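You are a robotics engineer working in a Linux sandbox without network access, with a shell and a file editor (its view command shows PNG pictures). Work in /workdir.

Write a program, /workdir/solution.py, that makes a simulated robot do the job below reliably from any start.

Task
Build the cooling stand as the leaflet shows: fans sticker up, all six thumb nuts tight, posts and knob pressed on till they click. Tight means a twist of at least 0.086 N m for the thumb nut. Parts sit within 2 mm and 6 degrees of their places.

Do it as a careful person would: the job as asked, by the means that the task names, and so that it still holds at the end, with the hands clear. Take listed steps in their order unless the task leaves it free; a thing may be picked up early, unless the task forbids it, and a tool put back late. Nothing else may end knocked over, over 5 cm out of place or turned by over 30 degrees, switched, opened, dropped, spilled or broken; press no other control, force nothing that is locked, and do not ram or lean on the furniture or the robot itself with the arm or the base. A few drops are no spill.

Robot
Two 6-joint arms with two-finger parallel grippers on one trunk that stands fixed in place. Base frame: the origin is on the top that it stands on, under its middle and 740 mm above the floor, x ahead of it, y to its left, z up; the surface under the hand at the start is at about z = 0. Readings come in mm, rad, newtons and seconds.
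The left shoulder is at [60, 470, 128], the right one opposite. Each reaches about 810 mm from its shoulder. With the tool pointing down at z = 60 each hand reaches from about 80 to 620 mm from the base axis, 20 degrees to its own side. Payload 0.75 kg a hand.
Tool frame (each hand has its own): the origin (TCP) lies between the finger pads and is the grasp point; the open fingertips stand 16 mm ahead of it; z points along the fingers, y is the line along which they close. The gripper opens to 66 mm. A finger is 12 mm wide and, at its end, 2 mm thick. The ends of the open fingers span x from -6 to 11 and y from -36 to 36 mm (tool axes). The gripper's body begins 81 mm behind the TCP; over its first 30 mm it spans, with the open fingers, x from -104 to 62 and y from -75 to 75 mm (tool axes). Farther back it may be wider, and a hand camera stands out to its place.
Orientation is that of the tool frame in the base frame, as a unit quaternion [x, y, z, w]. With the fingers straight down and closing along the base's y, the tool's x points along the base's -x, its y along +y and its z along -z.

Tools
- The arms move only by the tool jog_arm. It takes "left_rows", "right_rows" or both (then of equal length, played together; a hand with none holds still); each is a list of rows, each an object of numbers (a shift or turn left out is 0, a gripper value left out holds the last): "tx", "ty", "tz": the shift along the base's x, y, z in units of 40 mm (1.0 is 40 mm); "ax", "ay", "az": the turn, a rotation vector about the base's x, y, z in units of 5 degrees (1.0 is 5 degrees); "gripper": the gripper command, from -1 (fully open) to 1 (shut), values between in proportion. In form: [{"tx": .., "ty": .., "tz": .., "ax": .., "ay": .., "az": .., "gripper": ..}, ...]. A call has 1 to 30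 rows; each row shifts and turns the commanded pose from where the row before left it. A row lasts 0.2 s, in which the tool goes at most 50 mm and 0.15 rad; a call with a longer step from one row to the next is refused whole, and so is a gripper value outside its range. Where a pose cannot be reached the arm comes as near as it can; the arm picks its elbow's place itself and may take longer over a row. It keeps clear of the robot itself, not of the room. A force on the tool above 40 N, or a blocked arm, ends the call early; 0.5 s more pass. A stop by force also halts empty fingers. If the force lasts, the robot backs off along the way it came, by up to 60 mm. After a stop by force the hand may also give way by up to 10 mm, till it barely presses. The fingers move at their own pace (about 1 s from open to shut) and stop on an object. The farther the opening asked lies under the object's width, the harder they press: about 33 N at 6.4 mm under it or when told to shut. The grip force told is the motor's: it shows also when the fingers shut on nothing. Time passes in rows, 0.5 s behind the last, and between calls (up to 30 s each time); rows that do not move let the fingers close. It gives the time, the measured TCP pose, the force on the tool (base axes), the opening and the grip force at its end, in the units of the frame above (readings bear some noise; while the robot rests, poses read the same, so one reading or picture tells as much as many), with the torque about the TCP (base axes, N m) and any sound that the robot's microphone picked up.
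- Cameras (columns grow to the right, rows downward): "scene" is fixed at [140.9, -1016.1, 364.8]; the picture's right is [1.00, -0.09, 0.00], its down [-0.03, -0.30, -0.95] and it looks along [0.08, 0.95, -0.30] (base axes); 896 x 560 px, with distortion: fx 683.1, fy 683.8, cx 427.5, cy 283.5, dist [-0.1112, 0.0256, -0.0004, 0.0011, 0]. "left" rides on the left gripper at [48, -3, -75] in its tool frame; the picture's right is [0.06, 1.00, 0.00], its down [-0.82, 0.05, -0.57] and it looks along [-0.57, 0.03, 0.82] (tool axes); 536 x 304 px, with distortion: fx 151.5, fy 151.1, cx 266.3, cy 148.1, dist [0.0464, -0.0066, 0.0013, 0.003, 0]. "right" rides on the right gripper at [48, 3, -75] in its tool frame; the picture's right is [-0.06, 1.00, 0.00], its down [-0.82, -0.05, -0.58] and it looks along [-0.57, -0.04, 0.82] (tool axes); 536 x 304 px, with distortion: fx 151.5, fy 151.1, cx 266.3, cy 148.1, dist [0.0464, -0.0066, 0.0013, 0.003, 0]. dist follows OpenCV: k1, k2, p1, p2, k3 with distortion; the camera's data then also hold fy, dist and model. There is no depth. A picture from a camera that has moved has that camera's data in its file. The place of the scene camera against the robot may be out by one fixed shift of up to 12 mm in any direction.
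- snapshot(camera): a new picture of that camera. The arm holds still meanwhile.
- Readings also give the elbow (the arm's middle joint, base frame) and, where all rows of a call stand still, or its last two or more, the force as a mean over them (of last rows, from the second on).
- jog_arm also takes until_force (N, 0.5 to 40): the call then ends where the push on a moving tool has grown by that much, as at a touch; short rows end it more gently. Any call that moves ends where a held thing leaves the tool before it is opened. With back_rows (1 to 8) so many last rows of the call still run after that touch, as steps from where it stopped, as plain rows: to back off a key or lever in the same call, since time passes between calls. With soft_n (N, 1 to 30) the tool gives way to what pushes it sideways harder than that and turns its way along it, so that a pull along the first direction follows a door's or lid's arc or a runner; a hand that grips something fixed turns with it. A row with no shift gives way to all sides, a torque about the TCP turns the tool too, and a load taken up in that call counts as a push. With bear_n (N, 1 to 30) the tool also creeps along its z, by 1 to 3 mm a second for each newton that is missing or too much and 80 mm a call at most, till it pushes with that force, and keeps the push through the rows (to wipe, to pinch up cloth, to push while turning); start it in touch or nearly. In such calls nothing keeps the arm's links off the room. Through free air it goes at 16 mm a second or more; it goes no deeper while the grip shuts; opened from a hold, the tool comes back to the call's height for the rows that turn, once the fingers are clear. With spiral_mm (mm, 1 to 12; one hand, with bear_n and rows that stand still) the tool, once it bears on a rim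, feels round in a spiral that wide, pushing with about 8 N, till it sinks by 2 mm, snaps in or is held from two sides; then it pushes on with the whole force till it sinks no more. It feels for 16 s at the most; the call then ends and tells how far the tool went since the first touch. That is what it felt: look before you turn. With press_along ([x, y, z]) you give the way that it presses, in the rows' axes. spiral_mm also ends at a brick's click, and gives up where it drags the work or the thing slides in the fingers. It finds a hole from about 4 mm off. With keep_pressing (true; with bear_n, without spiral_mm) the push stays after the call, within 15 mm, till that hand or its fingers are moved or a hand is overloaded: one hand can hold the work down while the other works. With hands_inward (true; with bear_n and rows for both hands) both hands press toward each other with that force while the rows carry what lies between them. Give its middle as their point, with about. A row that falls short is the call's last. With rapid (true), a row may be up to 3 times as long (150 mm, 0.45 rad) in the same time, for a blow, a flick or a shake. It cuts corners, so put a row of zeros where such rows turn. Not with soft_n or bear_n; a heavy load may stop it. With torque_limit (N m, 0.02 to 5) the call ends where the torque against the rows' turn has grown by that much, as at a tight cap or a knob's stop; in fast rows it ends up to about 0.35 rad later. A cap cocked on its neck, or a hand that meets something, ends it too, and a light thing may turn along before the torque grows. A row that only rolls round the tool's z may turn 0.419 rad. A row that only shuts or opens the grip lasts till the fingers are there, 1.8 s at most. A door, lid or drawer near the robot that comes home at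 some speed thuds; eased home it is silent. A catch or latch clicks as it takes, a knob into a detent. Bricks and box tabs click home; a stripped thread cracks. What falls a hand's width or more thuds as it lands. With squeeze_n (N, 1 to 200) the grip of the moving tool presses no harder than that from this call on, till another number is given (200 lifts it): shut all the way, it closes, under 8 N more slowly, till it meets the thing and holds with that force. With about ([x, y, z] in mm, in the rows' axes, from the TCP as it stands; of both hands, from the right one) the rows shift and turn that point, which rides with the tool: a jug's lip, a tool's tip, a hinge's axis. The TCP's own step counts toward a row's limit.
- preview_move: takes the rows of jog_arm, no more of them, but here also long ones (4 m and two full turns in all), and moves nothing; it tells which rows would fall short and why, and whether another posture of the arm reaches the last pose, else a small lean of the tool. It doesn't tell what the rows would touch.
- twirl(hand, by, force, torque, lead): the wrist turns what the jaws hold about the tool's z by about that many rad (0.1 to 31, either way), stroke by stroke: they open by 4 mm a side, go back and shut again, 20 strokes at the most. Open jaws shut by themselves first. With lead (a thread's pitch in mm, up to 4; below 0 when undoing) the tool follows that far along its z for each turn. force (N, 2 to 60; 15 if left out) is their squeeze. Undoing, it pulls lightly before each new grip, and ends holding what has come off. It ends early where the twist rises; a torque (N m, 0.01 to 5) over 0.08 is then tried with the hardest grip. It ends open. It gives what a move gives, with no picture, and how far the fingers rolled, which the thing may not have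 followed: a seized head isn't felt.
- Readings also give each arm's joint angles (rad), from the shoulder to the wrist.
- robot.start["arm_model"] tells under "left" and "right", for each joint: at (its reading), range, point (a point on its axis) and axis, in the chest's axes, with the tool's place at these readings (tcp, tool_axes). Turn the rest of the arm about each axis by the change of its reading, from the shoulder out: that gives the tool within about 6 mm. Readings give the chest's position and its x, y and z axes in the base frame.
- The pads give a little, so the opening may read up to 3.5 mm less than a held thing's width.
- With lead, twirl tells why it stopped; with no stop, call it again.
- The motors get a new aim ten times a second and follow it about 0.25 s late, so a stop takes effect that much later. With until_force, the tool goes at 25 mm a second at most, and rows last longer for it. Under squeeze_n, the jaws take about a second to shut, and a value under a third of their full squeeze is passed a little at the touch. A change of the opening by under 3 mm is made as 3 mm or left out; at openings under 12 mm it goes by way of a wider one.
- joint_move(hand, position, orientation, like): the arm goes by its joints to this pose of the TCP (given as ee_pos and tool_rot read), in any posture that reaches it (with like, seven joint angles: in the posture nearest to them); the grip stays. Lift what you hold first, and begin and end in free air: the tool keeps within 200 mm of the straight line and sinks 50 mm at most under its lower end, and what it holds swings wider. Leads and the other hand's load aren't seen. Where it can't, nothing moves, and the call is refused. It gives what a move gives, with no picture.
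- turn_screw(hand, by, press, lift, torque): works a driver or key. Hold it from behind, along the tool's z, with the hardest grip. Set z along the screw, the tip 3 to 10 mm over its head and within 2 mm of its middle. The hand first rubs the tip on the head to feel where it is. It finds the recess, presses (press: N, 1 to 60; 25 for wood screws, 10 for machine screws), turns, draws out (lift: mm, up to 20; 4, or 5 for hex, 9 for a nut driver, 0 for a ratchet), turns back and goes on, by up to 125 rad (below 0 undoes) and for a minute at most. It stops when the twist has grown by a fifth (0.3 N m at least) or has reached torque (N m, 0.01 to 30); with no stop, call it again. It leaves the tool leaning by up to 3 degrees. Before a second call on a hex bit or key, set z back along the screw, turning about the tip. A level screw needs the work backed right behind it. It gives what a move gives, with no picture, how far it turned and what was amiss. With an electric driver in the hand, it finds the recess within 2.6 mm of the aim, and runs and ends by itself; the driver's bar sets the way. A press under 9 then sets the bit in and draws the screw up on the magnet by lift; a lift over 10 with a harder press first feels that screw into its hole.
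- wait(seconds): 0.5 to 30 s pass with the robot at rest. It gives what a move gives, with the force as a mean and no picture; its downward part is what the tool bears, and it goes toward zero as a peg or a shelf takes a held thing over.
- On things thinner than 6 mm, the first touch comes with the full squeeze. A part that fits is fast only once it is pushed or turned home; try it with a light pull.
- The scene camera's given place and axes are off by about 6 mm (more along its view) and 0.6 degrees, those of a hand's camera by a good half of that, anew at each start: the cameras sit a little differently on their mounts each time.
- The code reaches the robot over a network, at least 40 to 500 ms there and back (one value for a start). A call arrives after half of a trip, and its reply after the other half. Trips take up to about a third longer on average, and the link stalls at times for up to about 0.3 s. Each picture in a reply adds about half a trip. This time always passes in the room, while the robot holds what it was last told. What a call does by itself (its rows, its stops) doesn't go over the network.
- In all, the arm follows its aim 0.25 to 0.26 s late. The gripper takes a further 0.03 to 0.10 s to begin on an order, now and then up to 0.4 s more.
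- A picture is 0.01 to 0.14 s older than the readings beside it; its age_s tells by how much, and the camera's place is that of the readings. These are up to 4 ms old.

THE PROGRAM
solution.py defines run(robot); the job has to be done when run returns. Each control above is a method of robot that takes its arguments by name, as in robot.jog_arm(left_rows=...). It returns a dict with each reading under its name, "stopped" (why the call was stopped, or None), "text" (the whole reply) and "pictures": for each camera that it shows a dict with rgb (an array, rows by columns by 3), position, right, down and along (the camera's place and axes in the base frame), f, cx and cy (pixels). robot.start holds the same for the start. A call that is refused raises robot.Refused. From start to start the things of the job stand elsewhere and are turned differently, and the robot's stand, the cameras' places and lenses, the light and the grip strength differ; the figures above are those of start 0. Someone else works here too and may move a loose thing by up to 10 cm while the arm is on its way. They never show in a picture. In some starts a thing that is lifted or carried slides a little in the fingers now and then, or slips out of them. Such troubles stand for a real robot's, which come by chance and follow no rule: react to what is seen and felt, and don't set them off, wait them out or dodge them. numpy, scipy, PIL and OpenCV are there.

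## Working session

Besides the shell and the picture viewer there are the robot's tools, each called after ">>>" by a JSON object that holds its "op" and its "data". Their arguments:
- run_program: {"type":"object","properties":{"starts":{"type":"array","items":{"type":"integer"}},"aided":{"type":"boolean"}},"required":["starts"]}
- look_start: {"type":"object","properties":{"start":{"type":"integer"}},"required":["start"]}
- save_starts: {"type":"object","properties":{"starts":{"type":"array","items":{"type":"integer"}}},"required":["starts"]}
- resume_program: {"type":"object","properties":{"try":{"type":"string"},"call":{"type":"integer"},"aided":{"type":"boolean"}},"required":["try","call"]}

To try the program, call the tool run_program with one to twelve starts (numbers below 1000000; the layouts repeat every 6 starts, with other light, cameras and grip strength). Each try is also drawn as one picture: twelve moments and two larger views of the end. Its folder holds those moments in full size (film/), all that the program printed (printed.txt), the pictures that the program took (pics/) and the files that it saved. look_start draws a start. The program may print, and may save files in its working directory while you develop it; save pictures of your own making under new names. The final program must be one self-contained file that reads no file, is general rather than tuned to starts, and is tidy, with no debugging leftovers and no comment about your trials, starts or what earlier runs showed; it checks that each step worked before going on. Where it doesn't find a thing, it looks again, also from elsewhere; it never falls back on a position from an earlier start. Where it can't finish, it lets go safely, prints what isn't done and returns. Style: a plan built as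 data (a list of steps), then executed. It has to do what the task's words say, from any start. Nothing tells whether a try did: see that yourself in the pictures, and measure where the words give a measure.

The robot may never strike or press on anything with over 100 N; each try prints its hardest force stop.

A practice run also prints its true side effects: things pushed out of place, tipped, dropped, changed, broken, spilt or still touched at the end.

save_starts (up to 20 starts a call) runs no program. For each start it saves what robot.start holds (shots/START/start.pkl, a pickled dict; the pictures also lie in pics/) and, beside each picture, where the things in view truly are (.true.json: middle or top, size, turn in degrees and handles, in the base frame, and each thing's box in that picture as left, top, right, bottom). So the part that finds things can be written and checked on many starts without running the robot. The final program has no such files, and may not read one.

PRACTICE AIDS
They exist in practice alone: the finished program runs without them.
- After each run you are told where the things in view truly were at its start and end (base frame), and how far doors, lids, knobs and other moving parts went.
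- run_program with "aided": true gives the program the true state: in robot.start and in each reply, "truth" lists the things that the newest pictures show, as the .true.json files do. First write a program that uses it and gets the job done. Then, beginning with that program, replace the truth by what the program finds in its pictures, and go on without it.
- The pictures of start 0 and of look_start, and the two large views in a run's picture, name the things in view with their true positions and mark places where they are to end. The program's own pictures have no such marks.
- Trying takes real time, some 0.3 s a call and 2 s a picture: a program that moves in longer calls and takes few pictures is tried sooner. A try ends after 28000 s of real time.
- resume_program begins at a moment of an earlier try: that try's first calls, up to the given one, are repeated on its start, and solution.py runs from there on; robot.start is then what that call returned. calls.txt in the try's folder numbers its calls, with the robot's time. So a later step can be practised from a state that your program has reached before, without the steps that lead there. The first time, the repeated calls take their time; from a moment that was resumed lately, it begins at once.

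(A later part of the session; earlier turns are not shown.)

```bash
cd /workdir/dev; cat src/40_arm.py src/50_bench.py src/70_run.py
```

```text
# ---------------------------------------------------------------------------- the arms

REAL_JOINTS = [0, 1, 3, 4, 5, 6]
FULL_OPENING = 66.0
STRAIGHT_ELBOW = 0.2  # its reading when the arm is stretched out
TIP = 16.0  # the fingertips stand this far ahead of the tool's origin
GIVE = np.array([0, 1, 1, 0, 5, 0]) / 210e3  # of the joints that press down, in rad for each N mm


class Chain:
    """An arm's nominal kinematics, which its readings follow."""

    def __init__(self, model, chest):
        self.zero = np.array(model["at"])[REAL_JOINTS]
        self.limits = np.array(model["range"])[REAL_JOINTS]
        self.points = np.array(model["point"])[REAL_JOINTS] + chest
        axes = np.array(model["axis"])[REAL_JOINTS]
        self.axes = axes / norm(axes, axis=1)[:, None]
        self.home = frame(np.array(model["tcp"]) + chest,
                          Rotation.from_matrix(np.array(model["tool_axes"]).T).as_matrix())

    def links(self, q):
        """The tool's pose, and each joint's point and axis."""
        pose, points, axes = np.eye(4), [], []
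        for point, axis, angle in zip(self.points, self.axes, q - self.zero):
            points.append(apply(pose, point))
            axes.append(pose[:3, :3] @ axis)
            turn = rotation(axis * angle)
            pose = pose @ frame(point - turn @ point, turn)
        return pose @ self.home, np.array(points), np.array(axes)

    def pose(self, q):
        return self.links(q)[0]

    def jacobian(self, q):
        pose, points, axes = self.links(q)
        return pose, np.r_[np.cross(axes, pose[:3, 3] - points).T, axes.T]

    def shoulder_load(self, q):
        """Roughly the weight's torque on the shoulder (N m), less that at half reach."""
        pose, points, axes = self.links(q)
        masses = np.array([0.4, 0.775, 0.575, 0.6])
        places = np.array([points[1], points[2], points[4], apply(pose, (-10, 0, -80))])
        return np.cross(masses @ (places - points[1]), -9.81e-3 * UP) @ axes[1] - 4.4

    def solve(self, goal, q):
        """The joint angles near q that give this pose, or None."""
        q = np.array(q)
        for _ in range(40):
            pose, jacobian = self.jacobian(q)
            error = np.r_[goal[:3, 3] - pose[:3, 3], rotation_vector(goal[:3, :3] @ pose[:3, :3].T)]
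            step = np.linalg.lstsq(jacobian, error, rcond=None)[0]
            size = np.abs(step).max()
            if size < 1e-6:
                return q
            q += step * min(1, 0.4 / size)
        return None


class Calibration:
    """How the true arm differs from its readings, learnt from views of the base.

    The unknowns are the joints' offsets (6), the shoulder's sag (1), the camera's place on the
    hand (6), the arm's place in the world (6) and the base's x, y and yaw.
    """

    SPREAD = np.r_[0.03, 0.02, 0.02, 0.06, 0.06, 0.06, 0.001, [5] * 3, [0.007] * 3,
                   20, 20, 5, 0.012, 0.012, 0.005]
    VIEW_NOISE = np.diag(np.array([0.25] * 3 + [0.0012] * 3) ** 2)

    def __init__(self, chain, given_eye):
        self.chain, self.given_eye = chain, given_eye
        self.foot = frame(chain.points[0] * (1, 1, 0))
        self.views = []
        self.adopt(np.zeros(22))

    def adopt(self, values):
        self.values = values
        self.eye = self.given_eye @ twist(values[7:13])
        self.mount = self.foot @ twist(values[13:19]) @ inverse(self.foot)

    def error(self, load):
        return self.values[:6] + np.eye(6)[1] * self.values[6] * load

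    def tool(self, q, load=None):
        load = self.chain.shoulder_load(q) if load is None else load
        return self.mount @ self.chain.pose(q + self.error(load))

    def solve(self, goal, q):
        true = self.chain.solve(inverse(self.mount) @ goal, q + self.values[:6])
        return None if true is None else true - self.error(self.chain.shoulder_load(true))

    def add(self, q, picture, fit):
        self.views.append((q, self.chain.shoulder_load(q), inverse(picture.pose) @ fit.pose,
                           np.linalg.inv(fit.information + 1e-6 * np.eye(6)) + self.VIEW_NOISE))

    def update(self, base, base_spread):
        """Fits the unknowns to all views and returns the base's pose."""
        spread = np.r_[self.SPREAD, base_spread]
        whiten = [np.linalg.cholesky(np.linalg.inv(view[3])).T for view in self.views]

        def placed(values):
            return base @ level(values[19], values[20], 0, values[21])

        def misfit(scaled):
            self.adopt(scaled * spread)
            return np.concatenate([
                scale @ untwist(inverse(placed(self.values)) @ self.tool(q, load) @ self.eye @ seen)
                for (q, load, seen, _), scale in zip(self.views, whiten)])

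        scaled = np.r_[self.values[:19], 0, 0, 0] / spread
        for turn in range(4):
            miss = misfit(scaled)
            slopes = np.stack([(misfit(scaled + e) - miss) / 1e-5 for e in np.eye(22) * 1e-5], 1)
            weights = 1 / (1 + (miss / 3) ** 2) if turn > 1 else np.ones(len(miss))
            scaled -= np.linalg.solve(slopes.T @ (slopes * weights[:, None]) + np.eye(22),
                                      slopes.T @ (weights * miss) + scaled)
        self.adopt(scaled * spread)
        return placed(self.values)


class Lag:
    """How far each joint's aim must lead it: a bias, and a friction band in the way it moves."""

    def __init__(self, chain):
        self.chain = chain
        self.state = np.c_[[0, -0.002, -0.010, 0, 0, 0], [4, 15.6, 9, 4, 4.5, 3.6] * np.array(1e-3)]
        self.covariance = np.array([np.diag([0.008, 0.1 * band]) ** 2 for band in self.state[:, 1]])

    def lead(self, q, ways):
        lead = self.state[:, 0] + ways * self.state[:, 1]
        lead[1] += self.chain.shoulder_load(q) * (ways[1] * 0.0017 - 0.004)
        return lead

    def learn(self, surprise, ways, travel):
        self.covariance[:, 0, 0] += (0.01 * travel) ** 2 + 0.0005 ** 2
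        for joint in np.flatnonzero(ways):
            row, covariance = np.array([1, ways[joint]]), self.covariance[joint]
            gain = covariance @ row / (row @ covariance @ row + (0.002 if joint < 3 else 0.004) ** 2)
            self.state[joint] += gain * np.clip(surprise[joint], -0.03, 0.03)
            covariance -= np.outer(gain, row @ covariance)


class Arm:
    """Moves one arm in the world frame, making up for its soft joints and its false readings."""

    def __init__(self, robot, side):
        self.robot, self.side = robot, side
        start = robot.start
        self.chain = Chain(start["arm_model"][side], np.array(start["chest position"]))
        self.shoulder = self.chain.points[1]
        self.lag = Lag(self.chain)
        self.aim, self.adrift = self.chain.home, False
        self.white = np.ones(3)
        self.held = None  # the part in its fingers, with its pose in the tool frame
        self.sounds = ""
        self.take(start)
        eye = inverse(self.read_pose()) @ self.camera_reading(start["pictures"][side])
        self.calibration = Calibration(self.chain, eye)

    @staticmethod
    def camera_reading(data):
        axes = Rotation.from_matrix(np.c_[data["right"], data["down"], data["along"]])
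        return frame(data["position"], axes.as_matrix())

    def read(self, name):
        return self.reply[f"{self.side}_{name}"]

    def read_pose(self):
        return frame(self.read("ee_pos"), Rotation.from_quat(self.read("tool_rot")).as_matrix())

    def take(self, reply):
        self.reply = reply
        joints = np.array(self.read("joint angles"))[REAL_JOINTS]
        finer = self.chain.solve(self.read_pose(), joints)
        self.q = joints if finer is None else finer
        self.opening = self.read("gripper_width")
        self.sounds += str(reply.get("heard", ""))
        return reply

    @property
    def tool(self):
        return self.calibration.tool(self.q)

    def look(self):
        data = self.robot.snapshot(camera=self.side)["pictures"][self.side]
        q = self.chain.solve(self.camera_reading(data) @ inverse(self.calibration.given_eye), self.q)
        self.q = self.q if q is None else q
        picture = Picture(data, self.tool @ self.calibration.eye, self.white)
        picture.hide_fingers(self.tool, self.opening, 3 if len(self.calibration.views) > 5 else 9)
        return picture

    def bearing(self, place):
        return np.arctan2(place[1] - self.shoulder[1], place[0] - self.shoulder[0])

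    def solve(self, goal):
        """The joint readings at which the tool truly has this pose, or None if out of reach."""
        bearing = self.bearing(goal[:3, 3])
        spin = wrapped(bearing - yaw_of(goal) + np.pi)
        q = self.calibration.solve(goal, np.array([bearing, 0.2, 1.6, 0, 1.3, spin]))
        if q is None or (np.abs(q - self.chain.limits.mean(1))
                         > np.diff(self.chain.limits)[:, 0] / 2 - 0.06).any():
            return None
        wrist = self.chain.links(q)[1]
        stretched = norm(wrist[2] - wrist[1]) + norm(wrist[4] - wrist[2])
        return q if norm(wrist[4] - wrist[1]) < 0.98 * stretched else None

    @staticmethod
    def row(start, end, count=1):
        values = np.r_[(end[:3, 3] - start[:3, 3]) / 40,
                       rotation_vector(end[:3, :3] @ start[:3, :3].T) / (5 * DEG)] / count
        return dict(zip(("tx", "ty", "tz", "ax", "ay", "az"), values.tolist()))

    def allowed(self, goal, height):
        """Whether the robot would travel to goal without shying from its own body."""
        angles = [None] if self.solve(goal) is None else [self.solve(pose) for pose in self.route(goal, height)[1:]]
        if any(q is None for q in angles):
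            return False
        poses = [self.aim] + [self.chain.pose(q) for q in angles]
        rows = [self.row(start, end) for start, end in zip(poses, poses[1:])]
        try:
            return "fall short" not in self.robot.preview_move(**{self.side + "_rows": rows})["text"]
        except self.robot.Refused:
            return False

    def send(self, poses, opening=None):
        """Plays poses of the readings' frame as rows."""
        rows = []
        for pose in poses:
            count = int(max(norm(pose[:3, 3] - self.aim[:3, 3]) / 49,
                            norm(rotation_vector(pose[:3, :3] @ self.aim[:3, :3].T)) / 0.147)) + 1
            rows += [self.row(self.aim, pose, count) for _ in range(count)]
            self.aim = pose
        if opening is not None:
            rows[0]["gripper"] = float(np.clip(1 - 2 * opening / FULL_OPENING, -1, 1))
        for first in range(0, len(rows), 30):
            reply = self.take(self.robot.jog_arm(**{self.side + "_rows": rows[first:first + 30]}))
            if reply["stopped"] or "out of reach" in reply["text"]:
                self.resume()
                raise Failed(f"the {self.side} arm stopped: {reply['stopped'] or 'out of reach'}")
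            if self.held and not self.held.kind.fills(self.opening):
                raise Failed(f"the {self.held.kind.name} slipped out of the fingers")

    def resume(self):
        """Takes up the aim again, roughly, after the robot has moved it by itself."""
        self.aim = self.chain.pose(self.q + self.lag.lead(self.q, np.zeros(6)))
        self.adrift = True

    def anchor(self, q):
        """Goes by the joints to q, which makes the aim exactly known; the hand has to be in free air."""
        aim = self.chain.pose(q + self.lag.lead(q, np.zeros(6)))
        try:
            self.take(self.robot.joint_move(hand=self.side, position=aim[:3, 3].tolist(),
                                            orientation=Rotation.from_matrix(aim[:3, :3]).as_quat().tolist(),
                                            like=np.insert(q, 2, 0).tolist()))
            self.aim, self.adrift = aim, False
        except self.robot.Refused:
            pass

    def bend_elbow(self, q):
        """Takes a stretched arm to q by its joints; on a straight line the elbow may bend the wrong way."""
        for _ in range(5):
            if self.q[2] > STRAIGHT_ELBOW + 0.4:
                return
            if self.q[2] < STRAIGHT_ELBOW:
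                self.anchor(np.r_[self.q[:2], 0.08, self.q[3], min(self.q[4], 2.1), self.q[5]])
            self.anchor(q)
        raise Failed(f"the {self.side} elbow does not bend")

    def follow(self, path, opening=None, free=True):
        """Leads the joints along a path, then rests the aim amid their friction bands."""
        start, ways, aims = self.q, np.zeros(6), []
        for before, q in zip([start] + path, path):
            ways = np.where(np.abs(q - before) > 2e-4, np.sign(q - before), ways)
            aims.append(q + self.lag.lead(q, ways))
        aims += [aims[-1], aims[-1], path[-1] + self.lag.lead(path[-1], np.zeros(6))]
        self.send([self.chain.pose(aim) for aim in aims], opening)
        if free and not self.adrift:
            self.lag.learn(path[-1] - self.q, ways, np.abs(path[-1] - start).max())

    def move(self, *goals, opening=None, step=30.0, free=True):
        """Goes through the poses on straight lines, with a short rest at each corner."""
        path, pose, q = [], self.tool, self.q
        for goal in goals:
            path += path[-1:]
            shift = goal[:3, 3] - pose[:3, 3]
            turn = rotation_vector(goal[:3, :3] @ pose[:3, :3].T)
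            count = int(max(norm(shift) / step, norm(turn) / 0.12)) + 1
            for part in np.arange(1, count + 1) / count:
                q = self.calibration.solve(
                    frame(pose[:3, 3] + part * shift, rotation(part * turn) @ pose[:3, :3]), q)
                if q is None:
                    raise Failed(f"the {self.side} arm cannot reach that far")
                path.append(q)
            pose = goal
        self.follow(path, opening, free)

    def route(self, goal, height):
        """The poses of a way to goal that keeps the tool at or above height."""
        start, end = (raised(pose, max(height - pose[2, 3], 0)) for pose in (self.tool, goal))
        q = self.solve(goal)
        if q is None:
            raise Failed(f"the {self.side} arm cannot reach that far")
        middle = (start[:3, 3] + end[:3, 3]) / 2
        unwind = [pointing_down(middle, self.bearing(middle))] if abs(q[5] - self.q[5]) > 2 else []
        return [start] + unwind + [end, goal]

    def travel(self, goal, height, opening=None):
        if self.adrift:
            self.move(self.route(goal, height)[0])
            self.anchor(self.q)
        self.move(*self.route(goal, height), opening=opening)

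    def settle(self, goal, point=(0, 0, TIP), tolerance=0.5, tries=4, free=True):
        """Brings a point of the tool exactly over its goal; the wrist makes the last corrections."""
        wanted = self.calibration.solve(goal, self.q)
        if wanted is None:
            raise Failed(f"the {self.side} arm cannot reach that far")
        for turn in range(tries + 1):
            tool = self.tool
            error = apply(goal, point) - apply(tool, point)
            lean = rotation_vector(goal[:3, :3] @ tool[:3, :3].T)
            if turn == tries or (np.hypot(norm(error[:2]), 20 * lean[2]) < tolerance
                                 and abs(error[2]) < 1 + tolerance and norm(lean) < 0.012 + 0.01 * tolerance):
                return norm(error[:2])
            if turn and norm(error) > 6.5:
                raise Failed(f"something is in the {self.side} hand's way")
            step = wanted - self.q
            step[np.abs(step) < np.array([3, 3, 3, 0, 0, 3]) * (1e-3 if turn < 2 else 1.5e-3)] = 0
            for _ in range(2):
                here = apply(self.calibration.tool(self.q + step), point)
                slopes = np.stack([(apply(self.calibration.tool(self.q + step + e), point) - here)
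                                   for e in np.eye(6)[3:5] * 1e-4], 1) / 1e-4
                step[3:5] += np.linalg.solve(slopes[:2], (apply(goal, point) - here)[:2])
            step[np.abs(step) < 0.8e-3] = 0
            self.follow([self.q + step], free=free)

    def swing(self, q, rise):
        """The joint angles after the shoulder alone has raised the tool by rise."""
        return q + np.eye(6)[1] * rise / self.chain.jacobian(q)[1][2, 1]

    def sink(self, line, depth, force=0.0):
        """Goes down by depth along the upright through a pose, pressing harder by force if blocked."""
        height = self.tool[2, 3]
        q = self.calibration.solve(raised(line, height - depth - line[2, 3]), self.q)
        self.follow([q - force * self.chain.jacobian(q)[1][2] * GIVE], free=False)
        return height - self.tool[2, 3]

    def press(self, line, bottom, most):
        """Sinks till the tool is down at bottom, something snaps home or most newtons do not move it."""
        force = 0
        while force <= most and self.tool[2, 3] > bottom and "snap" not in self.sounds:
            if self.sink(line, min(3, self.tool[2, 3] - bottom + 1.5), force) < 0.7:
                force += 4
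        self.sink(line, 0)

    def roll(self, angle, pace=0.41, **options):
        """Turns the wrist alone, by pace in each row; returns why it was stopped, if it was."""
        count = int(abs(angle) / pace) + 1
        rows = [self.row(self.aim, self.aim @ level(0, 0, 0, angle / count)) for _ in range(count)]
        self.aim = self.aim @ level(0, 0, 0, angle)
        reply = self.take(self.robot.jog_arm(**{self.side + "_rows": rows}, **options))
        if reply["stopped"] or "out of reach" in reply["text"]:
            self.resume()
        return reply["stopped"]

    def rise(self, height):
        self.move(raised(self.tool, height), step=10, free=False)

    def grip(self, opening):
        self.send([self.aim], opening)
        return self.opening


# ---------------------------------------------------------------------------- the table

TRAVEL_Z = 95.0  # nothing on the table reaches this high
EASEL_FOOT = 462.0  # the leaflet leans back at 60 degrees from here or farther out, clear of the parts

# Points on the outside of a finger (the +y one, shut) and of the gripper's body, in the tool frame.
FINGER_SKIN = np.array([(x, y, z) for z, y in ((16, 3), (11, 5), (6, 7), (0, 10), (-6, 12), (-14, 16), (-22, 19),
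                                               (-29, 25), (-36, 31), (-50, 42))
                        for x in np.linspace(-7, 11, 7)], float)
BODY_SKIN = np.array([(x, side * y, -81) for side in (-1, 1) for start, end in itertools.pairwise(
    ((62, 0), (62, 25), (20, 75), (-20, 75), (-104, 22), (-104, 0))) for x, y in np.linspace(start, end, 5)])


def hand_points(opening, width=None):
    """Points on the hand, and where its fingers pass as they shut down to width."""
    finger = np.vstack([FINGER_SKIN + (0, half, 0) for half in np.arange(opening / 2, (width or opening) / 2 - 3, -3)])
    return np.vstack([finger, finger * (1, -1, 1), BODY_SKIN])


def gap_to(points, pose, half, square):
    """How far points are from an upright block or cylinder with its top face at pose."""
    local = apply(inverse(pose), points)
    aside = (np.abs(local[:, :2]) - half).max(1) if square else norm(local[:, :2], axis=1) - half
    return np.maximum(aside, local[:, 2])


def crowding(gaps):
    """What it costs to come this near to things."""
    return sum(weight * np.maximum(room - gaps, 0).sum() for room, weight in ((12, 0.7), (4, 3), (1.5, 15)))


class Bench:
    """What is known of the table: the base, the parts that lie about and the steps that are built."""

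    def __init__(self, shoulders):
        self.shoulders = shoulders
        self.base = None
        self.loose = []
        self.built = []

    def seat(self, step):
        return self.base @ frame(step.seat)

    def under_base(self, place):
        return gap_to(np.r_[place, 0][None], self.base, PLATE_HALF, True)[0] < 0

    def without_built(self, picture, base):
        return picture.without([step.kind.corners(base @ frame(step.seat)) for step in self.built])

    def without_alike(self, picture, kind):
        """A copy of the picture in which the known things that may have this kind's colour are hidden."""
        known = [(step.kind, self.seat(step)) for step in self.built] + [(part.kind, part.pose) for part in self.loose]
        vents = [apply(self.base, rows[:, :3]) for rows in VENT_EDGES if kind.colour == "black"]
        return picture.without(vents + [other.corners(pose) for other, pose in known
                                        if other is kind or other.square and kind.square])

    def fit_base(self, picture, guess, spread, reaches):
        return fit_edges([(self.without_built(picture, guess), picture.gray)], base_edges, guess,
                         (spread, spread, 0.5, 0.002, 0.002, spread / 150), reaches)

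    def enter(self, part):
        """Lists a part as loose, unless a better sighting tells of something else at its place."""
        rivals = [other for other in self.loose if other.overlaps(part)]
        if all(part.support / part.distance > other.support / other.distance for other in rivals):
            self.loose = [other for other in self.loose if other not in rivals] + [part]

    def note(self, picture, centre, reach):
        for part in find_parts(self.without_built(picture, self.base), KINDS, centre, reach):
            if not self.under_base(part.place):
                self.enter(part)

    def see_again(self, picture, part):
        """Brings a part's pose and its surroundings up to date; tells whether it is still there."""
        self.loose.remove(part)
        fit = fit_lying(picture, part.kind, part.pose)
        note('   again', round(fit.support, 2), show(fit.pose))
        if fit.support > 0.5:
            part.pose, part.distance = fit.pose, 1.0
            self.loose.append(part)
        self.note(picture, part.place, 140)
        part.distance = norm(part.pose[:3, 3] - picture.pose[:3, 3])
        return part in self.loose

    def gaps(self, points, ignored=None):
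        """How near the points come to each thing but the table and the ignored part."""
        bodies = [(self.base, PLATE_HALF, True), (frame((0, 0, 400)), 45, False)]
        for shoulder in self.shoulders:
            bodies += [(frame(shoulder * (1, 1, 0) + height * UP), radius, False)
                       for radius, height in ((100, 20), (62, 400))]
        bodies += [(self.base @ frame(stud + STUD_HEIGHT * UP), 2, False) for stud in STUDS]
        bodies += [(self.seat(step), step.kind.width / 2, step.kind.square) for step in self.built]
        bodies += [part.body for part in self.loose if part is not ignored]
        laid_out = ignored.place[0] + ignored.kind.width / 2 + 20 if ignored and not ignored.fallen else 0
        easel = (max(EASEL_FOOT, laid_out) - points[:, 0]) * np.sin(60 * DEG) + points[:, 2] * np.cos(60 * DEG)
        return np.array([easel.min()] + [gap_to(points, *body).min() for body in bodies])

    def could_be_new(self, part):
        """Whether a fallen part is none of the known ones, nor lies inside anything built."""
        built = [Sighting(step.kind, self.seat(step)) for step in self.built]
        solids = [(self.base, PLATE_HALF, True)] + [other.body for other in built]
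        corners = part.kind.corners(part.pose)
        points = np.vstack([corners, (corners + part.middle) / 2])
        return (all(norm(other.middle - part.middle) > 7 for other in built + self.loose if other.kind is part.kind)
                and points[:, 2].min() > -6 and all(gap_to(points, *solid).min() > -6 for solid in solids))

    def enter_fallen(self, parts):
        """Lists the first of these sightings that can be a part not yet known; tells whether one could."""
        part = next(filter(self.could_be_new, parts), None)
        if part:
            note('   entered', round(part.support, 2), show(part.pose))
            self.loose = [other for other in self.loose if not other.overlaps(part)] + [part]
        return bool(part)


# ---------------------------------------------------------------------------- carrying out the plan

ATTEMPTS = 10


def carry_out(builder, step):
    """Tries a step till it works, whatever goes wrong in it; tells whether it did."""
    for attempt in range(ATTEMPTS):
        try:
            if attempt:
                builder.recover()
            for action in step.actions:
                getattr(builder, action)(step)
            return True
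        except Exception as trouble:
            print(f"{step.name}: {trouble}")
    return False


def run(robot):
    builder, plan = Builder(robot), make_plan()
    for number, step in enumerate(plan):
        if not carry_out(builder, step):
            carry_out(builder, plan[-1])
            print("Not done:", ", ".join(undone.name for undone in plan[number:] if undone.kind) or step.name)
            return
    print("The cooling stand is built.")
```

```bash
cd /workdir/dev; cat src/10_geometry.py src/20_picture.py src/30_base.py; cat mk.sh mkf.py log.py e14.py e17.py ed.py trd.py
```

```text
"""Builds the cooling stand: filters, fans, guards, thumb nuts, posts and the knob.

Each arm first calibrates itself on the stand's base, seen by its hand camera.  Every part is
then found and measured on the table, measured again in the fingers, brought over its stud or
peg as seen in one picture with the base, and checked once it is on.
Lengths are in mm and angles in rad.  The world frame is level, with the table at z = 0.
"""
import copy
import itertools
from dataclasses import dataclass

import cv2
import numpy as np
from scipy.spatial.transform import Rotation

# ---------------------------------------------------------------------------- geometry

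UP = np.array([0.0, 0.0, 1.0])
DEG = np.pi / 180
norm = np.linalg.norm


def rotation(vector):
    return cv2.Rodrigues(np.asarray(vector, float))[0]


def rotation_vector(matrix):
    return Rotation.from_matrix(matrix).as_rotvec()


def frame(position=(0, 0, 0), axes=None):
    pose = np.eye(4)
    pose[:3, 3] = position
    if axes is not None:
        pose[:3, :3] = axes
    return pose


def level(x, y, z, yaw=0.0):
    return frame((x, y, z), rotation(UP * yaw))


def yaw_of(pose):
    return np.arctan2(pose[1, 0], pose[0, 0])


def inverse(pose):
    return frame(-pose[:3, :3].T @ pose[:3, 3], pose[:3, :3].T)


def apply(pose, points):
    return np.asarray(points, float) @ pose[:3, :3].T + pose[:3, 3]


def twist(vector):
    return frame(vector[:3], rotation(vector[3:]))


def untwist(pose):
    return np.r_[pose[:3, 3], rotation_vector(pose[:3, :3])]


def raised(pose, height):
    return frame(UP * height) @ pose


def pointing_down(position, yaw=0.0, pitch=0.0, roll=0.0):
    """A tool pose whose camera faces along yaw; pitch swings the fingers that way."""
    axes = rotation(UP * yaw) @ rotation((0, -pitch, 0)) @ rotation((roll, 0, 0))
    return frame(position, axes @ np.diag([-1.0, 1.0, -1.0]))


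def wrapped(angle, period=2 * np.pi):
    return (angle + period / 2) % period - period / 2


def heading(angle):
    return np.stack([np.cos(angle), np.sin(angle), np.zeros_like(angle)], -1)


class Failed(Exception):
    """An action did not work; the step may be tried again."""


# ---------------------------------------------------------------------------- pictures

# Corners of the finger and of its carriage on the +y side of the shut gripper (tool frame).
FINGER = [(8, 0, 16), (-3, 0, 16), (8, 3, 16), (-20, 0, -62), (17, 0, -58), (13, 19, -22),
          (17, 42, -50), (-8, 42, -50)]
CARRIAGE = [(13, 19, -22), (15, 55, -30), (19, 80, -44), (10, 120, -62), (-8, 0, -62)]


class Picture:
    """A hand camera's picture, with the camera's pose in the world and what hides its view."""

    def __init__(self, data, pose, white=(1, 1, 1)):
        self.rgb = np.asarray(data["rgb"], np.float32) / np.float32(white)
        self.gray = self.rgb.mean(2)
        self.focal = np.array([data["f"], data.get("fy", data["f"])])
        self.centre = np.array([data["cx"], data["cy"]])
        self.distortion = np.array(data.get("dist", np.zeros(5)), float)
        self.pose = pose
        self.clear = np.ones(self.gray.shape, np.uint8)

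    def project(self, points):
        local = apply(inverse(self.pose), points)
        aside = norm(local[..., :2], axis=-1)
        depth = np.maximum(local[..., 2], aside / 2.35 + 1e-6)  # the lens model holds only this far out
        x, y = local[..., 0] / depth, local[..., 1] / depth
        k1, k2, p1, p2, k3 = self.distortion
        r2 = x * x + y * y
        gain = 1 + r2 * (k1 + r2 * (k2 + r2 * k3))
        bent = np.stack([x * gain + 2 * p1 * x * y + p2 * (r2 + 2 * x * x),
                         y * gain + 2 * p2 * x * y + p1 * (r2 + 2 * y * y)], -1)
        beyond = depth / np.maximum(local[..., 2], depth / 20)
        return bent * beyond[..., None] * self.focal + self.centre

    def hide(self, corners, margin=3):
        """Marks the view of the convex body with these corners as blocked."""
        if apply(inverse(self.pose), corners)[:, 2].min() < 0:
            return
        hull = cv2.convexHull(np.round(self.project(corners)).astype(np.int32))
        cv2.fillConvexPoly(self.clear, hull, 0)
        cv2.polylines(self.clear, [hull], True, 0, 2 * margin + 1)

    def without(self, bodies, margin=2):
        """A copy of the picture in which these bodies are hidden."""
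        picture = copy.copy(self)
        picture.clear = self.clear.copy()
        for corners in bodies:
            picture.hide(corners, margin)
        return picture

    def relative_to(self, pose):
        """A copy of the picture for which the frame at pose is the world."""
        picture = copy.copy(self)
        picture.pose = inverse(pose) @ self.pose
        return picture

    def hide_fingers(self, tool, opening, margin):
        for side, body in itertools.product((-1, 1), (FINGER, CARRIAGE)):
            self.hide(apply(tool, (np.array(body) + (0, opening / 2, 0)) * (1, side, 1)), margin)
        self.clear[-45:] = 0

    def shows(self, pixels):
        pixels = pixels.astype(np.float32).reshape(-1, 1, 2) if pixels.ndim < 3 else pixels
        inside = np.zeros_like(self.clear)
        inside[3:-3, 3:-3] = self.clear[3:-3, 3:-3]
        return np.squeeze(sample(inside, pixels, cv2.INTER_NEAREST)) > 0

    def top_view(self, image, grid):
        """The image at a grid of world points, and where the picture shows them."""
        pixels = self.project(grid)
        return sample(image, pixels, cv2.INTER_LINEAR), self.shows(pixels)


def sample(image, pixels, how=cv2.INTER_CUBIC):
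    return cv2.remap(image, pixels.astype(np.float32), None, how)


def plane_grid(xs, ys, z):
    x, y = np.meshgrid(xs, ys)
    return np.stack([x, y, np.full(x.shape, float(z))], -1)


# An edge model has one row a point: place (3), tangent (3), the way to the darker side (3), weight.

def edges(points, darker, tangents=None, weight=1.0):
    darker = np.broadcast_to(darker, np.shape(points))
    tangents = np.cross(UP, darker) if tangents is None else np.broadcast_to(tangents, darker.shape)
    return np.c_[points, tangents, darker, np.broadcast_to(weight, len(darker))]


def circle_edges(centre, radius, count, darker_outside, weight=1.0):
    out = heading((np.arange(count) + 0.5) * 2 * np.pi / count)
    return edges(centre + radius * out, out if darker_outside else -out, weight=weight)


def prism_edges(points, out, top, bottom, camera):
    """The outline that a bright upright prism shows to a camera on any side of it."""
    facing = ((camera - points) * out).sum(1) > 0
    rows = [edges(points + z * UP, out + way * UP, np.cross(UP, out))[facing != (way * (camera[2] - z) > 0)]
            for z, way in ((top, 1), (bottom, -1))]
    for k in np.flatnonzero(facing != np.roll(facing, 1)):
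        rows.append(edges(points[k] + np.arange(top - 2, bottom + 1, -4.0)[:, None] * UP, out[k], UP))
    return np.vstack(rows)


def cylinder_edges(radius, top, bottom, camera, count=64):
    out = heading((np.arange(count) + 0.5) * 2 * np.pi / count)
    return prism_edges(radius * out, out, top, bottom, camera)


def face_edges(rows, depth, camera):
    """These edges on a thing's top (depth 0) or underside, if the camera has a fair view of that."""
    facing = (-1 if depth else 1) * (camera[2] + depth) > 0.3 * norm(camera)
    return rows[:len(rows) * facing] - depth * np.eye(10)[2]


def rounded_outline(half_x, half_y, radius, step):
    """Points and outward normals of a rectangle with round corners."""
    points, normals = [], []
    for quarter, (ahead, aside) in enumerate([(half_x, half_y), (half_y, half_x)] * 2):
        count = int(2 * (aside - radius) / step)
        along = ((np.arange(count) + 0.5) / count * 2 - 1) * (aside - radius)
        arc = heading(np.array([1, 3, 5]) * np.pi / 12)
        turn = rotation(UP * quarter * np.pi / 2).T
        points += [np.c_[np.full(count, ahead), along, np.zeros(count)] @ turn,
                   ((ahead - radius, aside - radius, 0) + radius * arc) @ turn]
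        normals += [np.tile(turn[0], (count, 1)), arc @ turn]
    return np.vstack(points), np.vstack(normals)


def find_edges(image, pixels, normals, reach):
    """Along each normal, the offset and the strength of the best step from bright to dark."""
    steps = np.arange(-reach - 1, reach + 1.01, 0.25)
    line = pixels[:, None] + steps[None, :, None] * normals[:, None]
    across = (normals[:, ::-1] * (-1, 1))[:, None]
    profile = sum(sample(image, line + k * across) for k in (-0.7, 0, 0.7)) / 3
    smooth = (profile[:, :-2] + profile[:, 1:-1] + profile[:, 2:]) / 3
    drop, steps = smooth[:, :-4] - smooth[:, 4:], steps[4:-4]
    before, middle, after = drop[:, :-2], drop[:, 1:-1], drop[:, 2:]
    score = np.where((middle >= before) & (middle > after), middle, 0)
    score *= np.exp(-0.5 * (steps / reach) ** 2)
    best = np.arange(len(pixels)), score.argmax(1)
    bend = np.minimum(before[best] - 2 * middle[best] + after[best], -1e-6)
    offset = steps[best[1]] + 0.125 * np.clip((before[best] - after[best]) / bend, -1, 1)
    return offset, np.where(score[best] > 0, middle[best], 0)


@dataclass
class Fit:
    pose: np.ndarray
    information: np.ndarray
    seen: float  # how many of the model's points are in view
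    matched: float  # how many of them lie on edges

    @property
    def support(self):
        return self.matched / max(self.seen, 1)


class EdgeMatch:
    """The edges that an image has near those of a model at a pose."""

    def __init__(self, picture, image, model, pose, reach):
        rows = model(apply(inverse(pose), picture.pose[:3, 3]))
        if not len(rows):
            rows = circle_edges(np.zeros(3), 1, 2, True, weight=0)
        self.picture, self.points = picture, rows[:, :3]
        pixels = picture.project(apply(pose, self.points))
        along, darker = (picture.project(apply(pose, self.points + 0.1 * rows[:, k:k + 3])) - pixels
                         for k in (3, 6))
        self.normals = along[:, ::-1] * (1, -1) / (norm(along, axis=1)[:, None] + 1e-9)
        self.normals *= np.sign((self.normals * darker).sum(1))[:, None]
        offset, self.strength = find_edges(image, pixels, self.normals, reach)
        self.seen = picture.shows(pixels) * rows[:, 9]
        self.targets = pixels + offset[:, None] * self.normals

    def misses(self, pose):
        return ((self.targets - self.picture.project(apply(pose, self.points))) * self.normals).sum(1)


def fit_edges(views, model, pose, spread, reaches, contrast=6.0):
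    """Moves a model from pose till its edges lie on those of the views, each a picture and an image of it.

    model gives the edges for a camera place in its own frame; spread is how far the pose may be
    out, along and about its own axes; reaches are the search widths in pixels, coarse to fine.
    """
    def misses(trial):
        return np.concatenate([match.misses(trial) for match in matches])

    start, prior = pose, np.diag(np.asarray(spread, float) ** -2)
    for reach in reaches:
        matches = [EdgeMatch(picture, image, model, pose, reach) for picture, image in views]
        found = np.concatenate([match.seen * (match.strength > contrast) for match in matches])
        width = max(0.35, reach / 3)
        for _ in range(4):
            miss = misses(pose)
            slopes = np.stack([(miss - misses(pose @ twist(e))) / 1e-4 for e in np.eye(6) * 1e-4], 1)
            weights = found / (1 + (miss / width) ** 2) ** 2 / width ** 2
            information = slopes.T @ (slopes * weights[:, None])
            pull = slopes.T @ (weights * miss) - prior @ untwist(inverse(start) @ pose)
            pose = pose @ twist(np.linalg.solve(information + prior, pull))
    return Fit(pose, information, sum(match.seen.sum() for match in matches),
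               (found * (np.abs(misses(pose)) < 0.7)).sum())


def correlation(view, shown, template, weights):
    """The weighted correlation of a template with the shown part of a view, at every place."""
    shown = shown.astype(np.float32)

    def total(image, kernel):
        return cv2.filter2D(image, -1, kernel.astype(np.float32), borderType=cv2.BORDER_CONSTANT)

    view = (view - view.mean()) * shown
    cover = total(shown, weights) + 1e-3
    mean_view, mean_template = total(view, weights) / cover, total(shown, weights * template) / cover
    joint = total(view, weights * template) / cover - mean_view * mean_template
    view_spread = total(view * view, weights) / cover - mean_view ** 2
    template_spread = total(shown, weights * template ** 2) / cover - mean_template ** 2
    score = joint / np.sqrt(np.maximum(view_spread, 25) * np.maximum(template_spread, 0.02))
    return score * np.sqrt(np.clip(cover / weights.sum(), 0, 1))


# ---------------------------------------------------------------------------- the stand's base

# The base's frame lies in the middle of its top plate, x along it, y towards the fan stations.
PLATE_Z = 28.0
PLATE_HALF = (145.0, 70.0)
STATIONS = [np.array([x, 15.0, 0.0]) for x in (-75, 0, 75)]
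VENT_RADIUS = 23.0
STUD_HEIGHT = 34.0
STUDS = [station + (side * 20, side * 20, 0) for station in STATIONS for side in (-1, 1)]
PEGS = [np.array([x, y, 0.0]) for y in (52, -52) for x in (-127, 127)]
SHAFT = np.array([0.0, -50.0, 0.0])
PEG_HEIGHT = 10.0
PLATE_OUTLINE = rounded_outline(*PLATE_HALF, 10, 6)
VENT_EDGES = [circle_edges(station, VENT_RADIUS, 36, False) for station in STATIONS]


def base_edges(camera):
    """The vents, and the plate's rounded rim where the camera's sight lines graze it."""
    points, out = PLATE_OUTLINE
    fillet = 1.5
    axis = points - (fillet + 0.25) * out - fillet * UP
    beyond = ((axis - camera) * out).sum(1)
    grazed = (camera[2] * out + beyond[:, None] * UP) / np.hypot(beyond, camera[2])[:, None]
    rim = np.where(beyond[:, None] > 0, grazed, (out + UP) / np.sqrt(2))
    return np.vstack([edges(axis + fillet * rim, out, weight=np.where(beyond > 0, 1, 0.05))]
                     + VENT_EDGES)


def guess_base(picture, yaws):
    """The likeliest poses of the base, from anywhere in the picture and with one of these yaws."""
    step = 4.0
    centre = picture.pose[:3, 3]
    span = np.arange(-400, 401, step)
    grid = plane_grid(centre[0] + span, centre[1] + span, PLATE_Z)
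    view, shown = picture.top_view(cv2.GaussianBlur(picture.gray, (0, 0), 0.8), grid)
    patch = plane_grid(*[np.arange(-180, 181, step)] * 2, 0)
    guesses = []
    for yaw in yaws:
        local = patch @ rotation(UP * yaw)
        outside = (np.abs(local[..., :2]) - PLATE_HALF).max(-1)
        vent = np.min([norm(local - station, axis=-1) for station in STATIONS], 0) < VENT_RADIUS
        score = correlation(view, shown, (outside < 0) & ~vent, (outside < 16) * (1.0 + 2 * vent))
        best = np.unravel_index(score.argmax(), score.shape)
        guesses.append((score[best], level(*grid[best], yaw)))
    return [pose for _, pose in sorted(guesses, key=lambda guess: -guess[0])[:5]]


def search_base(picture):
    """The bare base's pose in the picture of a camera whose own pose is only roughly known."""
    fits = [fit_edges([(picture, picture.gray)], base_edges, pose, [30, 30, 30, 0.15, 0.15, 0.2],
                      (9, 7, 5, 4, 3, 2, 1.5)) for pose in guess_base(picture, np.arange(0, 360, 6) * DEG)]
    return max(fits, key=lambda fit: fit.matched)


#!/bin/sh
# mk.sh [extra files]: joins src/*.py and the extras into solution.py
cd /workdir/dev; cat src/*.py "$@" > ../solution.py
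"""mkf.py: writes the final solution.py (src without the dev notes)."""
import glob,re,ast
text=''.join(open(f).read() for f in sorted(glob.glob('/workdir/dev/src/*.py')))
lines=text.split('\n'); drop=set()
for node in ast.walk(ast.parse(text)):
    if isinstance(node,ast.Expr) and isinstance(node.value,ast.Call) and getattr(node.value.func,'id','')=='note':
        drop|=set(range(node.lineno-1,node.end_lineno))
out='\n'.join(l for k,l in enumerate(lines) if k not in drop).rstrip()+'\n'
open('/workdir/solution.py','w').write(out); compile(out,'s','exec')
print(len(out.split('\n')),'lines; long:')
for k,l in enumerate(out.split('\n'),1):
    if len(l)>120: print(k,len(l),l.strip()[:70])
# unused or undefined names
import builtins
tree=ast.parse(out); loads={n.id for n in ast.walk(tree) if isinstance(n,ast.Name) and isinstance(n.ctx,ast.Load)}|{n.attr for n in ast.walk(tree) if isinstance(n,ast.Attribute) and isinstance(n.ctx,ast.Load)}|{n.value for n in ast.walk(tree) if isinstance(n,ast.Constant) and isinstance(n.value,str)}
defs={n.name for n in ast.walk(tree) if isinstance(n,(ast.FunctionDef,ast.ClassDef))}|{n.id for n in ast.walk(tree) if isinstance(n,ast.Name) and isinstance(n.ctx,ast.Store)}|{n.attr for n in ast.walk(tree) if isinstance(n,ast.Attribute) and isinstance(n.ctx,ast.Store)}
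args={n.arg for n in ast.walk(tree) if isinstance(n,ast.arg)}|{n.name for n in ast.walk(tree) if isinstance(n,ast.ExceptHandler)}|{(a.asname or a.name) for n in ast.walk(tree) if isinstance(n,(ast.Import,ast.ImportFrom)) for a in n.names}
print('unused',sorted(d for d in defs-loads if not d.startswith('_')))
print('undefined',sorted({n.id for n in ast.walk(tree) if isinstance(n,ast.Name) and isinstance(n.ctx,ast.Load)}-defs-args-set(dir(builtins))))
for f in ast.walk(tree):
    if isinstance(f,ast.FunctionDef):
        st={n.id for n in ast.walk(f) if isinstance(n,ast.Name) and isinstance(n.ctx,ast.Store)}|{a.arg for a in f.args.args}; ld={n.id for n in ast.walk(f) if isinstance(n,ast.Name) and isinstance(n.ctx,ast.Load)}
        u=[x for x in st-ld if not x.startswith('_') and x!='self']
        if u: print('  unused in',f.name,u)


# ---- dev only
import pickle, os, time, sys, io, traceback
np.set_printoptions(precision=2, suppress=True, linewidth=200)
def show(T):
    x = untwist(T); return np.r_[x[:3], np.degrees(x[3:])]
TRACE = open('trace.txt', 'w')
def note(*a):
    print(*a, file=TRACE); TRACE.flush()
class Logged:
    def __init__(s, robot):
        s._r = robot; s.start = robot.start; s.Refused = robot.Refused; s.log = []; s.n = 0; s.tag = None; s.truth = robot.start.get('truth')
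    def __getattr__(s, name):
        if name.startswith('__'): raise AttributeError(name)
        f = getattr(s._r, name)
        def call(**k):
            s.n += 1
            r = f(**k)
            if 'truth' in r: s.truth = r['truth']
            fr = sys._getframe(1); where = []
            while fr: where.append(fr.f_code.co_name); fr = fr.f_back
            s.log.append(dict(n=s.n, name=name, k=k, tag=s.tag, where=where[:8], r={a: b for a, b in r.items() if a != 'pictures'}))
            return r
        return call
PICS = []; BUILDER = []
_look = Arm.look
def look(s):
    _snap = s.robot.snapshot; got = {}
    class R:
        def snapshot(_, **k):
            got['r'] = _snap(**k); return got['r']
    keep = s.robot; s.robot = R()
    try: p = _look(s)
    finally: s.robot = keep
    d = dict(got['r']['pictures'][s.side]); d['rgb'] = np.asarray(d['rgb'], np.uint8)
    B = BUILDER[0] if BUILDER else None
    PICS.append(dict(n=keep.n, tag=keep.tag, by=sys._getframe(1 + (sys._getframe(1).f_code.co_name == 'look_at')).f_code.co_name, data=d, pose=p.pose.copy(), tool=s.tool, q=s.q.copy(), opening=s.opening, side=s.side, white=s.white, truth=got['r'].get('truth'),
                     base=B and B.bench.base, built=B and [t.name for t in B.bench.built], held=s.held and (s.held.kind.name, s.held.pose.copy())))
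    return p
Arm.look = look
def save(robot, **extra):
    pickle.dump(dict(log=robot.log, pics=PICS, start=robot.start, **extra), open('log.pkl', 'wb'))
def dump_state(B, n):
    def arm(a): return dict(aim=a.aim, adrift=a.adrift, white=a.white, lag=(a.lag.state.copy(), a.lag.covariance.copy()), values=a.calibration.values, views=list(a.calibration.views), reply={k: v for k, v in a.reply.items() if k != 'pictures'})
    S = dict(left=arm(B.left), right=arm(B.right), base=B.bench.base, loose=[(p.kind.name, p.pose, p.support, p.distance) for p in B.bench.loose], built=[t.name for t in B.bench.built], held=B.right.held and (B.right.held.kind.name, B.right.held.pose), middle=B.middle, n=n, start=B.right.robot.start)
    os.makedirs('states', exist_ok=True); pickle.dump(S, open(f'states/{n}.pkl', 'wb'))
def load_state(robot, path, plan):
    S = pickle.load(open(path, 'rb')); robot.start = S['start']; robot.n = S['n']; B = Builder(robot); K = {k.name: k for k in KINDS}
    for a in (B.left, B.right):
        d = S[a.side]; a.aim = d['aim']; a.adrift = d['adrift']; a.white = d['white']; a.lag.state, a.lag.covariance = d['lag']; a.calibration.adopt(d['values']); a.calibration.views = d['views']; a.take(d['reply'])
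    B.bench.base = S['base']; B.bench.loose = [Sighting(K[k], p, s, d) for k, p, s, d in S['loose']]; B.bench.built = [t for t in plan if t.name in S['built']]
    B.middle = S.get('middle', .85); B.right.held = S['held'] and Sighting(K[S["held"][0]], S["held"][1])
    return B
def traced(cls, name, after):
    f = getattr(cls, name)
    def g(s, *a, **k):
        r = f(s, *a, **k); after(s, r, *a, **k); return r
    setattr(cls, name, g)
traced(Arm, 'settle', lambda s, r, goal, *a, **k: note('   settle', s.robot.n, round(r, 2), 'dz', round(s.tool[2, 3] - goal[2, 3], 2), 'lean', np.degrees(rotation_vector(goal[:3, :3] @ s.tool[:3, :3].T))))
traced(Arm, 'grip', lambda s, r, o, **k: note('   grip', s.robot.n, o, '->', r, s.read('grip_force'), 'tool', s.tool[:3, 3]))
def brief(r): return {k: v for k, v in r.items() if k not in ('truth', 'text', 'pictures', 'right_tool_rot', 'right_elbow', 'right_joint angles', 'right_ee_pos') and not k.startswith(('left', 'chest', 'right joints')) and v is not None}
# dev wrapper round the real run(): trace, states and pictures
traced(Builder,'choose_grip',lambda s,r,arm,p: note('  grasp',arm.side,p.kind.name,p.pose[:3,3],'spin',round(wrapped(yaw_of(p.pose@r)+np.pi-arm.bearing(p.place))/DEG),'pitch',round(np.arctan2(r[0,2],-r[2,2])/DEG),'x',round(apply(r,(0,0,TIP))[0])))
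traced(Builder,'survey',lambda s,r,*a: note('survey',s.right.robot.n,' '.join(f"{p.kind.name[-4:]}({p.place[0]:.0f},{p.place[1]:.0f})" for p in s.bench.loose)))
_run,_carry,_print=run,carry_out,print
def print(*a,**k):
    _print(*a,**k)
    if 'file' not in k:
        note('  FAILED' if sys.exc_info()[0] else 'END',BUILDER[0].right.robot.n,*a)
        if sys.exc_info()[0] and sys.exc_info()[0] is not Failed: note(traceback.format_exc())
def carry_out(builder,step):
    if not BUILDER: BUILDER.append(builder)
    robot=builder.right.robot; robot.tag=step.name; note(step.name,robot.n,'t',builder.right.reply['t'])
    ok=_carry(builder,step); dump_state(builder,robot.n); return ok
def run(robot):
    robot=Logged(robot)
    try: _run(robot)
    finally: save(robot)
# test: every wanted part is dropped once, askew
import random
traced(Builder,'choose_grip',lambda s,r,arm,p: note('  grasp',arm.side,p.kind.name,p.pose[:3,3],'tilt',round(np.arccos(min(p.pose[2,2],1))/DEG),'spin',round(wrapped(yaw_of(p.pose@r)+np.pi-arm.bearing(p.place))/DEG),'pitch',round(np.arctan2(r[0,2],-r[2,2])/DEG),'lean',round(np.arccos(min(-(p.pose@r)[2,2],1))/DEG),'x',round(apply(r,(0,0,TIP))[0])))
traced(Builder,'put_down',lambda s,r,arm: note('  laid',arm.robot.n,arm.side,arm.tool[:3,3],'lean',round(np.arccos(min(-arm.tool[2,2],1))/DEG)))
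TODO=[]; U=random.uniform; _line=Builder.line_up
def line_up(B,step):
    arm,bench,kind=B.right,B.bench,step.kind
    if not TODO: return _line(B,step)
    TODO.pop()
    for _ in range(200):
        if kind is GUARD and U(0,1)<.7: at=STATIONS[random.randrange(2)]+U(28,40)*heading(random.randrange(4)*np.pi/2)+U(-8,8)*heading(U(0,7))
        elif kind.square and U(0,1)<.7: at=STATIONS[random.randrange(1,3)]+U(20,48)*heading(U(0,7))
        elif kind.square: at=np.array([U(-140,140),random.choice((-1,1))*U(72,88),0])
        else: at=np.array([U(-150,150),U(-75,140),0])
        at=apply(bench.base,at); at[2]=U(105,120)
        tool=pointing_down(at,arm.bearing(at)+U(-1.2,1.2),random.choice((-1,1))*(U(.35,.8) if kind in(FILTER,GUARD) else U(0,.5)),U(-.15,.15))
        if min(norm(p.place-at[:2])-p.kind.width/2 for p in bench.loose)>kind.width/2+15 and arm.allowed(tool,kind.travel_height): break
    arm.travel(tool,kind.travel_height); held,arm.held=arm.held,None; arm.grip(66); arm.grip(66); arm.held=held
    note('  DROPPED',arm.robot.n,at); arm.grip(0)
Builder.line_up=line_up
def run(robot):
    robot=Logged(robot); plan=make_plan(); random.seed(int(robot.start['right_ee_pos'][0]*10+robot.start['left_ee_pos'][1]*1000)+SEED); fails=[]
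    try:
        B=Builder(robot); BUILDER.append(B)
        for step in plan:
            if step.kind and step.name not in WANT: continue
            TODO[:]=[1]*bool(step.kind and step.name not in PLAIN)
            for attempt in range(6):
                robot.tag=step.name; note(step.name,robot.n,'t',B.right.reply['t'])
                try:
                    if attempt: B.recover()
                    for action in step.actions:
                        if action!='screw_down' or step.name.endswith('1'): getattr(B,action)(step)
                    break
                except Exception as f:
                    note('  FAILED',robot.n,f if isinstance(f,Failed) else traceback.format_exc()); fails.append(step.name)
            else:
                print('gave up at',step.name)
                try: B.lift_clear(); B.right.held and B.put_down(B.right)
                except Failed: pass
            if B.lost: note('  FAILED still lost',[p.kind.name for p in B.lost]); B.lost=[]
            dump_state(B,robot.n)
        print('done; retries',len(fails))
    finally: save(robot)
SEED=0; PLAIN=()
WANT=('dust filter 1','dust filter 2','fan 1','fan 2','finger guard 1','finger guard 2','thumb nut 1','thumb nut 2','thumb nut 3','post 1','post 2','knob 1')
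def sub(f,a,b,c=1):
    f={'G':'10_geometry','P':'20_picture','S':'30_base','K':'35_parts','A':'40_arm','B':'50_bench','U':'60_builder','R':'70_run'}.get(f,f); f=f'/workdir/dev/src/{f}.py'
    s=open(f).read(); assert s.count(a)>=1,(f,a); assert c!=1 or s.count(a)==1,(f,a,s.count(a)); open(f,'w').write(s.replace(a,b))
"""trd.py RUN [steps...]: compact story of each step"""
import sys,glob,re
for f in sorted(glob.glob(f'/workdir/runs/{sys.argv[1]}*/trace.txt')):
    print('\n==',f.split('/')[-2]); last=None; out={}
    for l in open(f):
        w=l.split(); nums=re.findall(r'-?\d+\.?\d*(?:e[-+]\d+)?',l.replace('float64',''))
        if not l.startswith(' ') and ' t ' in l: last=' '.join(w[:-3]); out.setdefault(last,[]); continue
        if last is None or not w: continue
        o=out[last]
        if w[0]=='DROPPED': o.append(f'DROP{w[1]}')
        elif w[0]=='FAILED' and 'slipped out' not in l: o.append('F['+' '.join(w[1:])[:60]+']')
        elif w[0]=='FAILED' and not (o and o[-1].startswith('DROP')): o.append(f'SLIP{w[1]}')
        elif w[0]=='sought': o.append(f's{w[1]}')
        elif w[0]=='entered': o.append(f'found{float(nums[0]):.2f}')
        elif w[0]=='grasp':
            m=re.search(r'tilt (\d+) spin (\S+) pitch (\S+) lean (\d+) x (\S+)',l); t=f"g(t{m[1]} p{m[3]} l{m[4]}"+(f" x{m[5]}" if abs(int(m[5]))>5 else '')+')' if m else 'g'
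            if any(x.startswith('DROP') for x in o) and not o[-1].startswith('g('): o.append(t)
        elif w[0]=='laid': o.append('laid'+w[2][0])
    for k,v in out.items():
        if v and (len(sys.argv)<3 or any(a in k for a in sys.argv[2:])):
            t=re.sub(r'(s\d+ )(s\d+ ){3,}',lambda m:m[1]+f'..x{m[0].count("s")} ',' '.join(v)+' '); print(k.split()[-2][:4],k[-1],t[:520])
```

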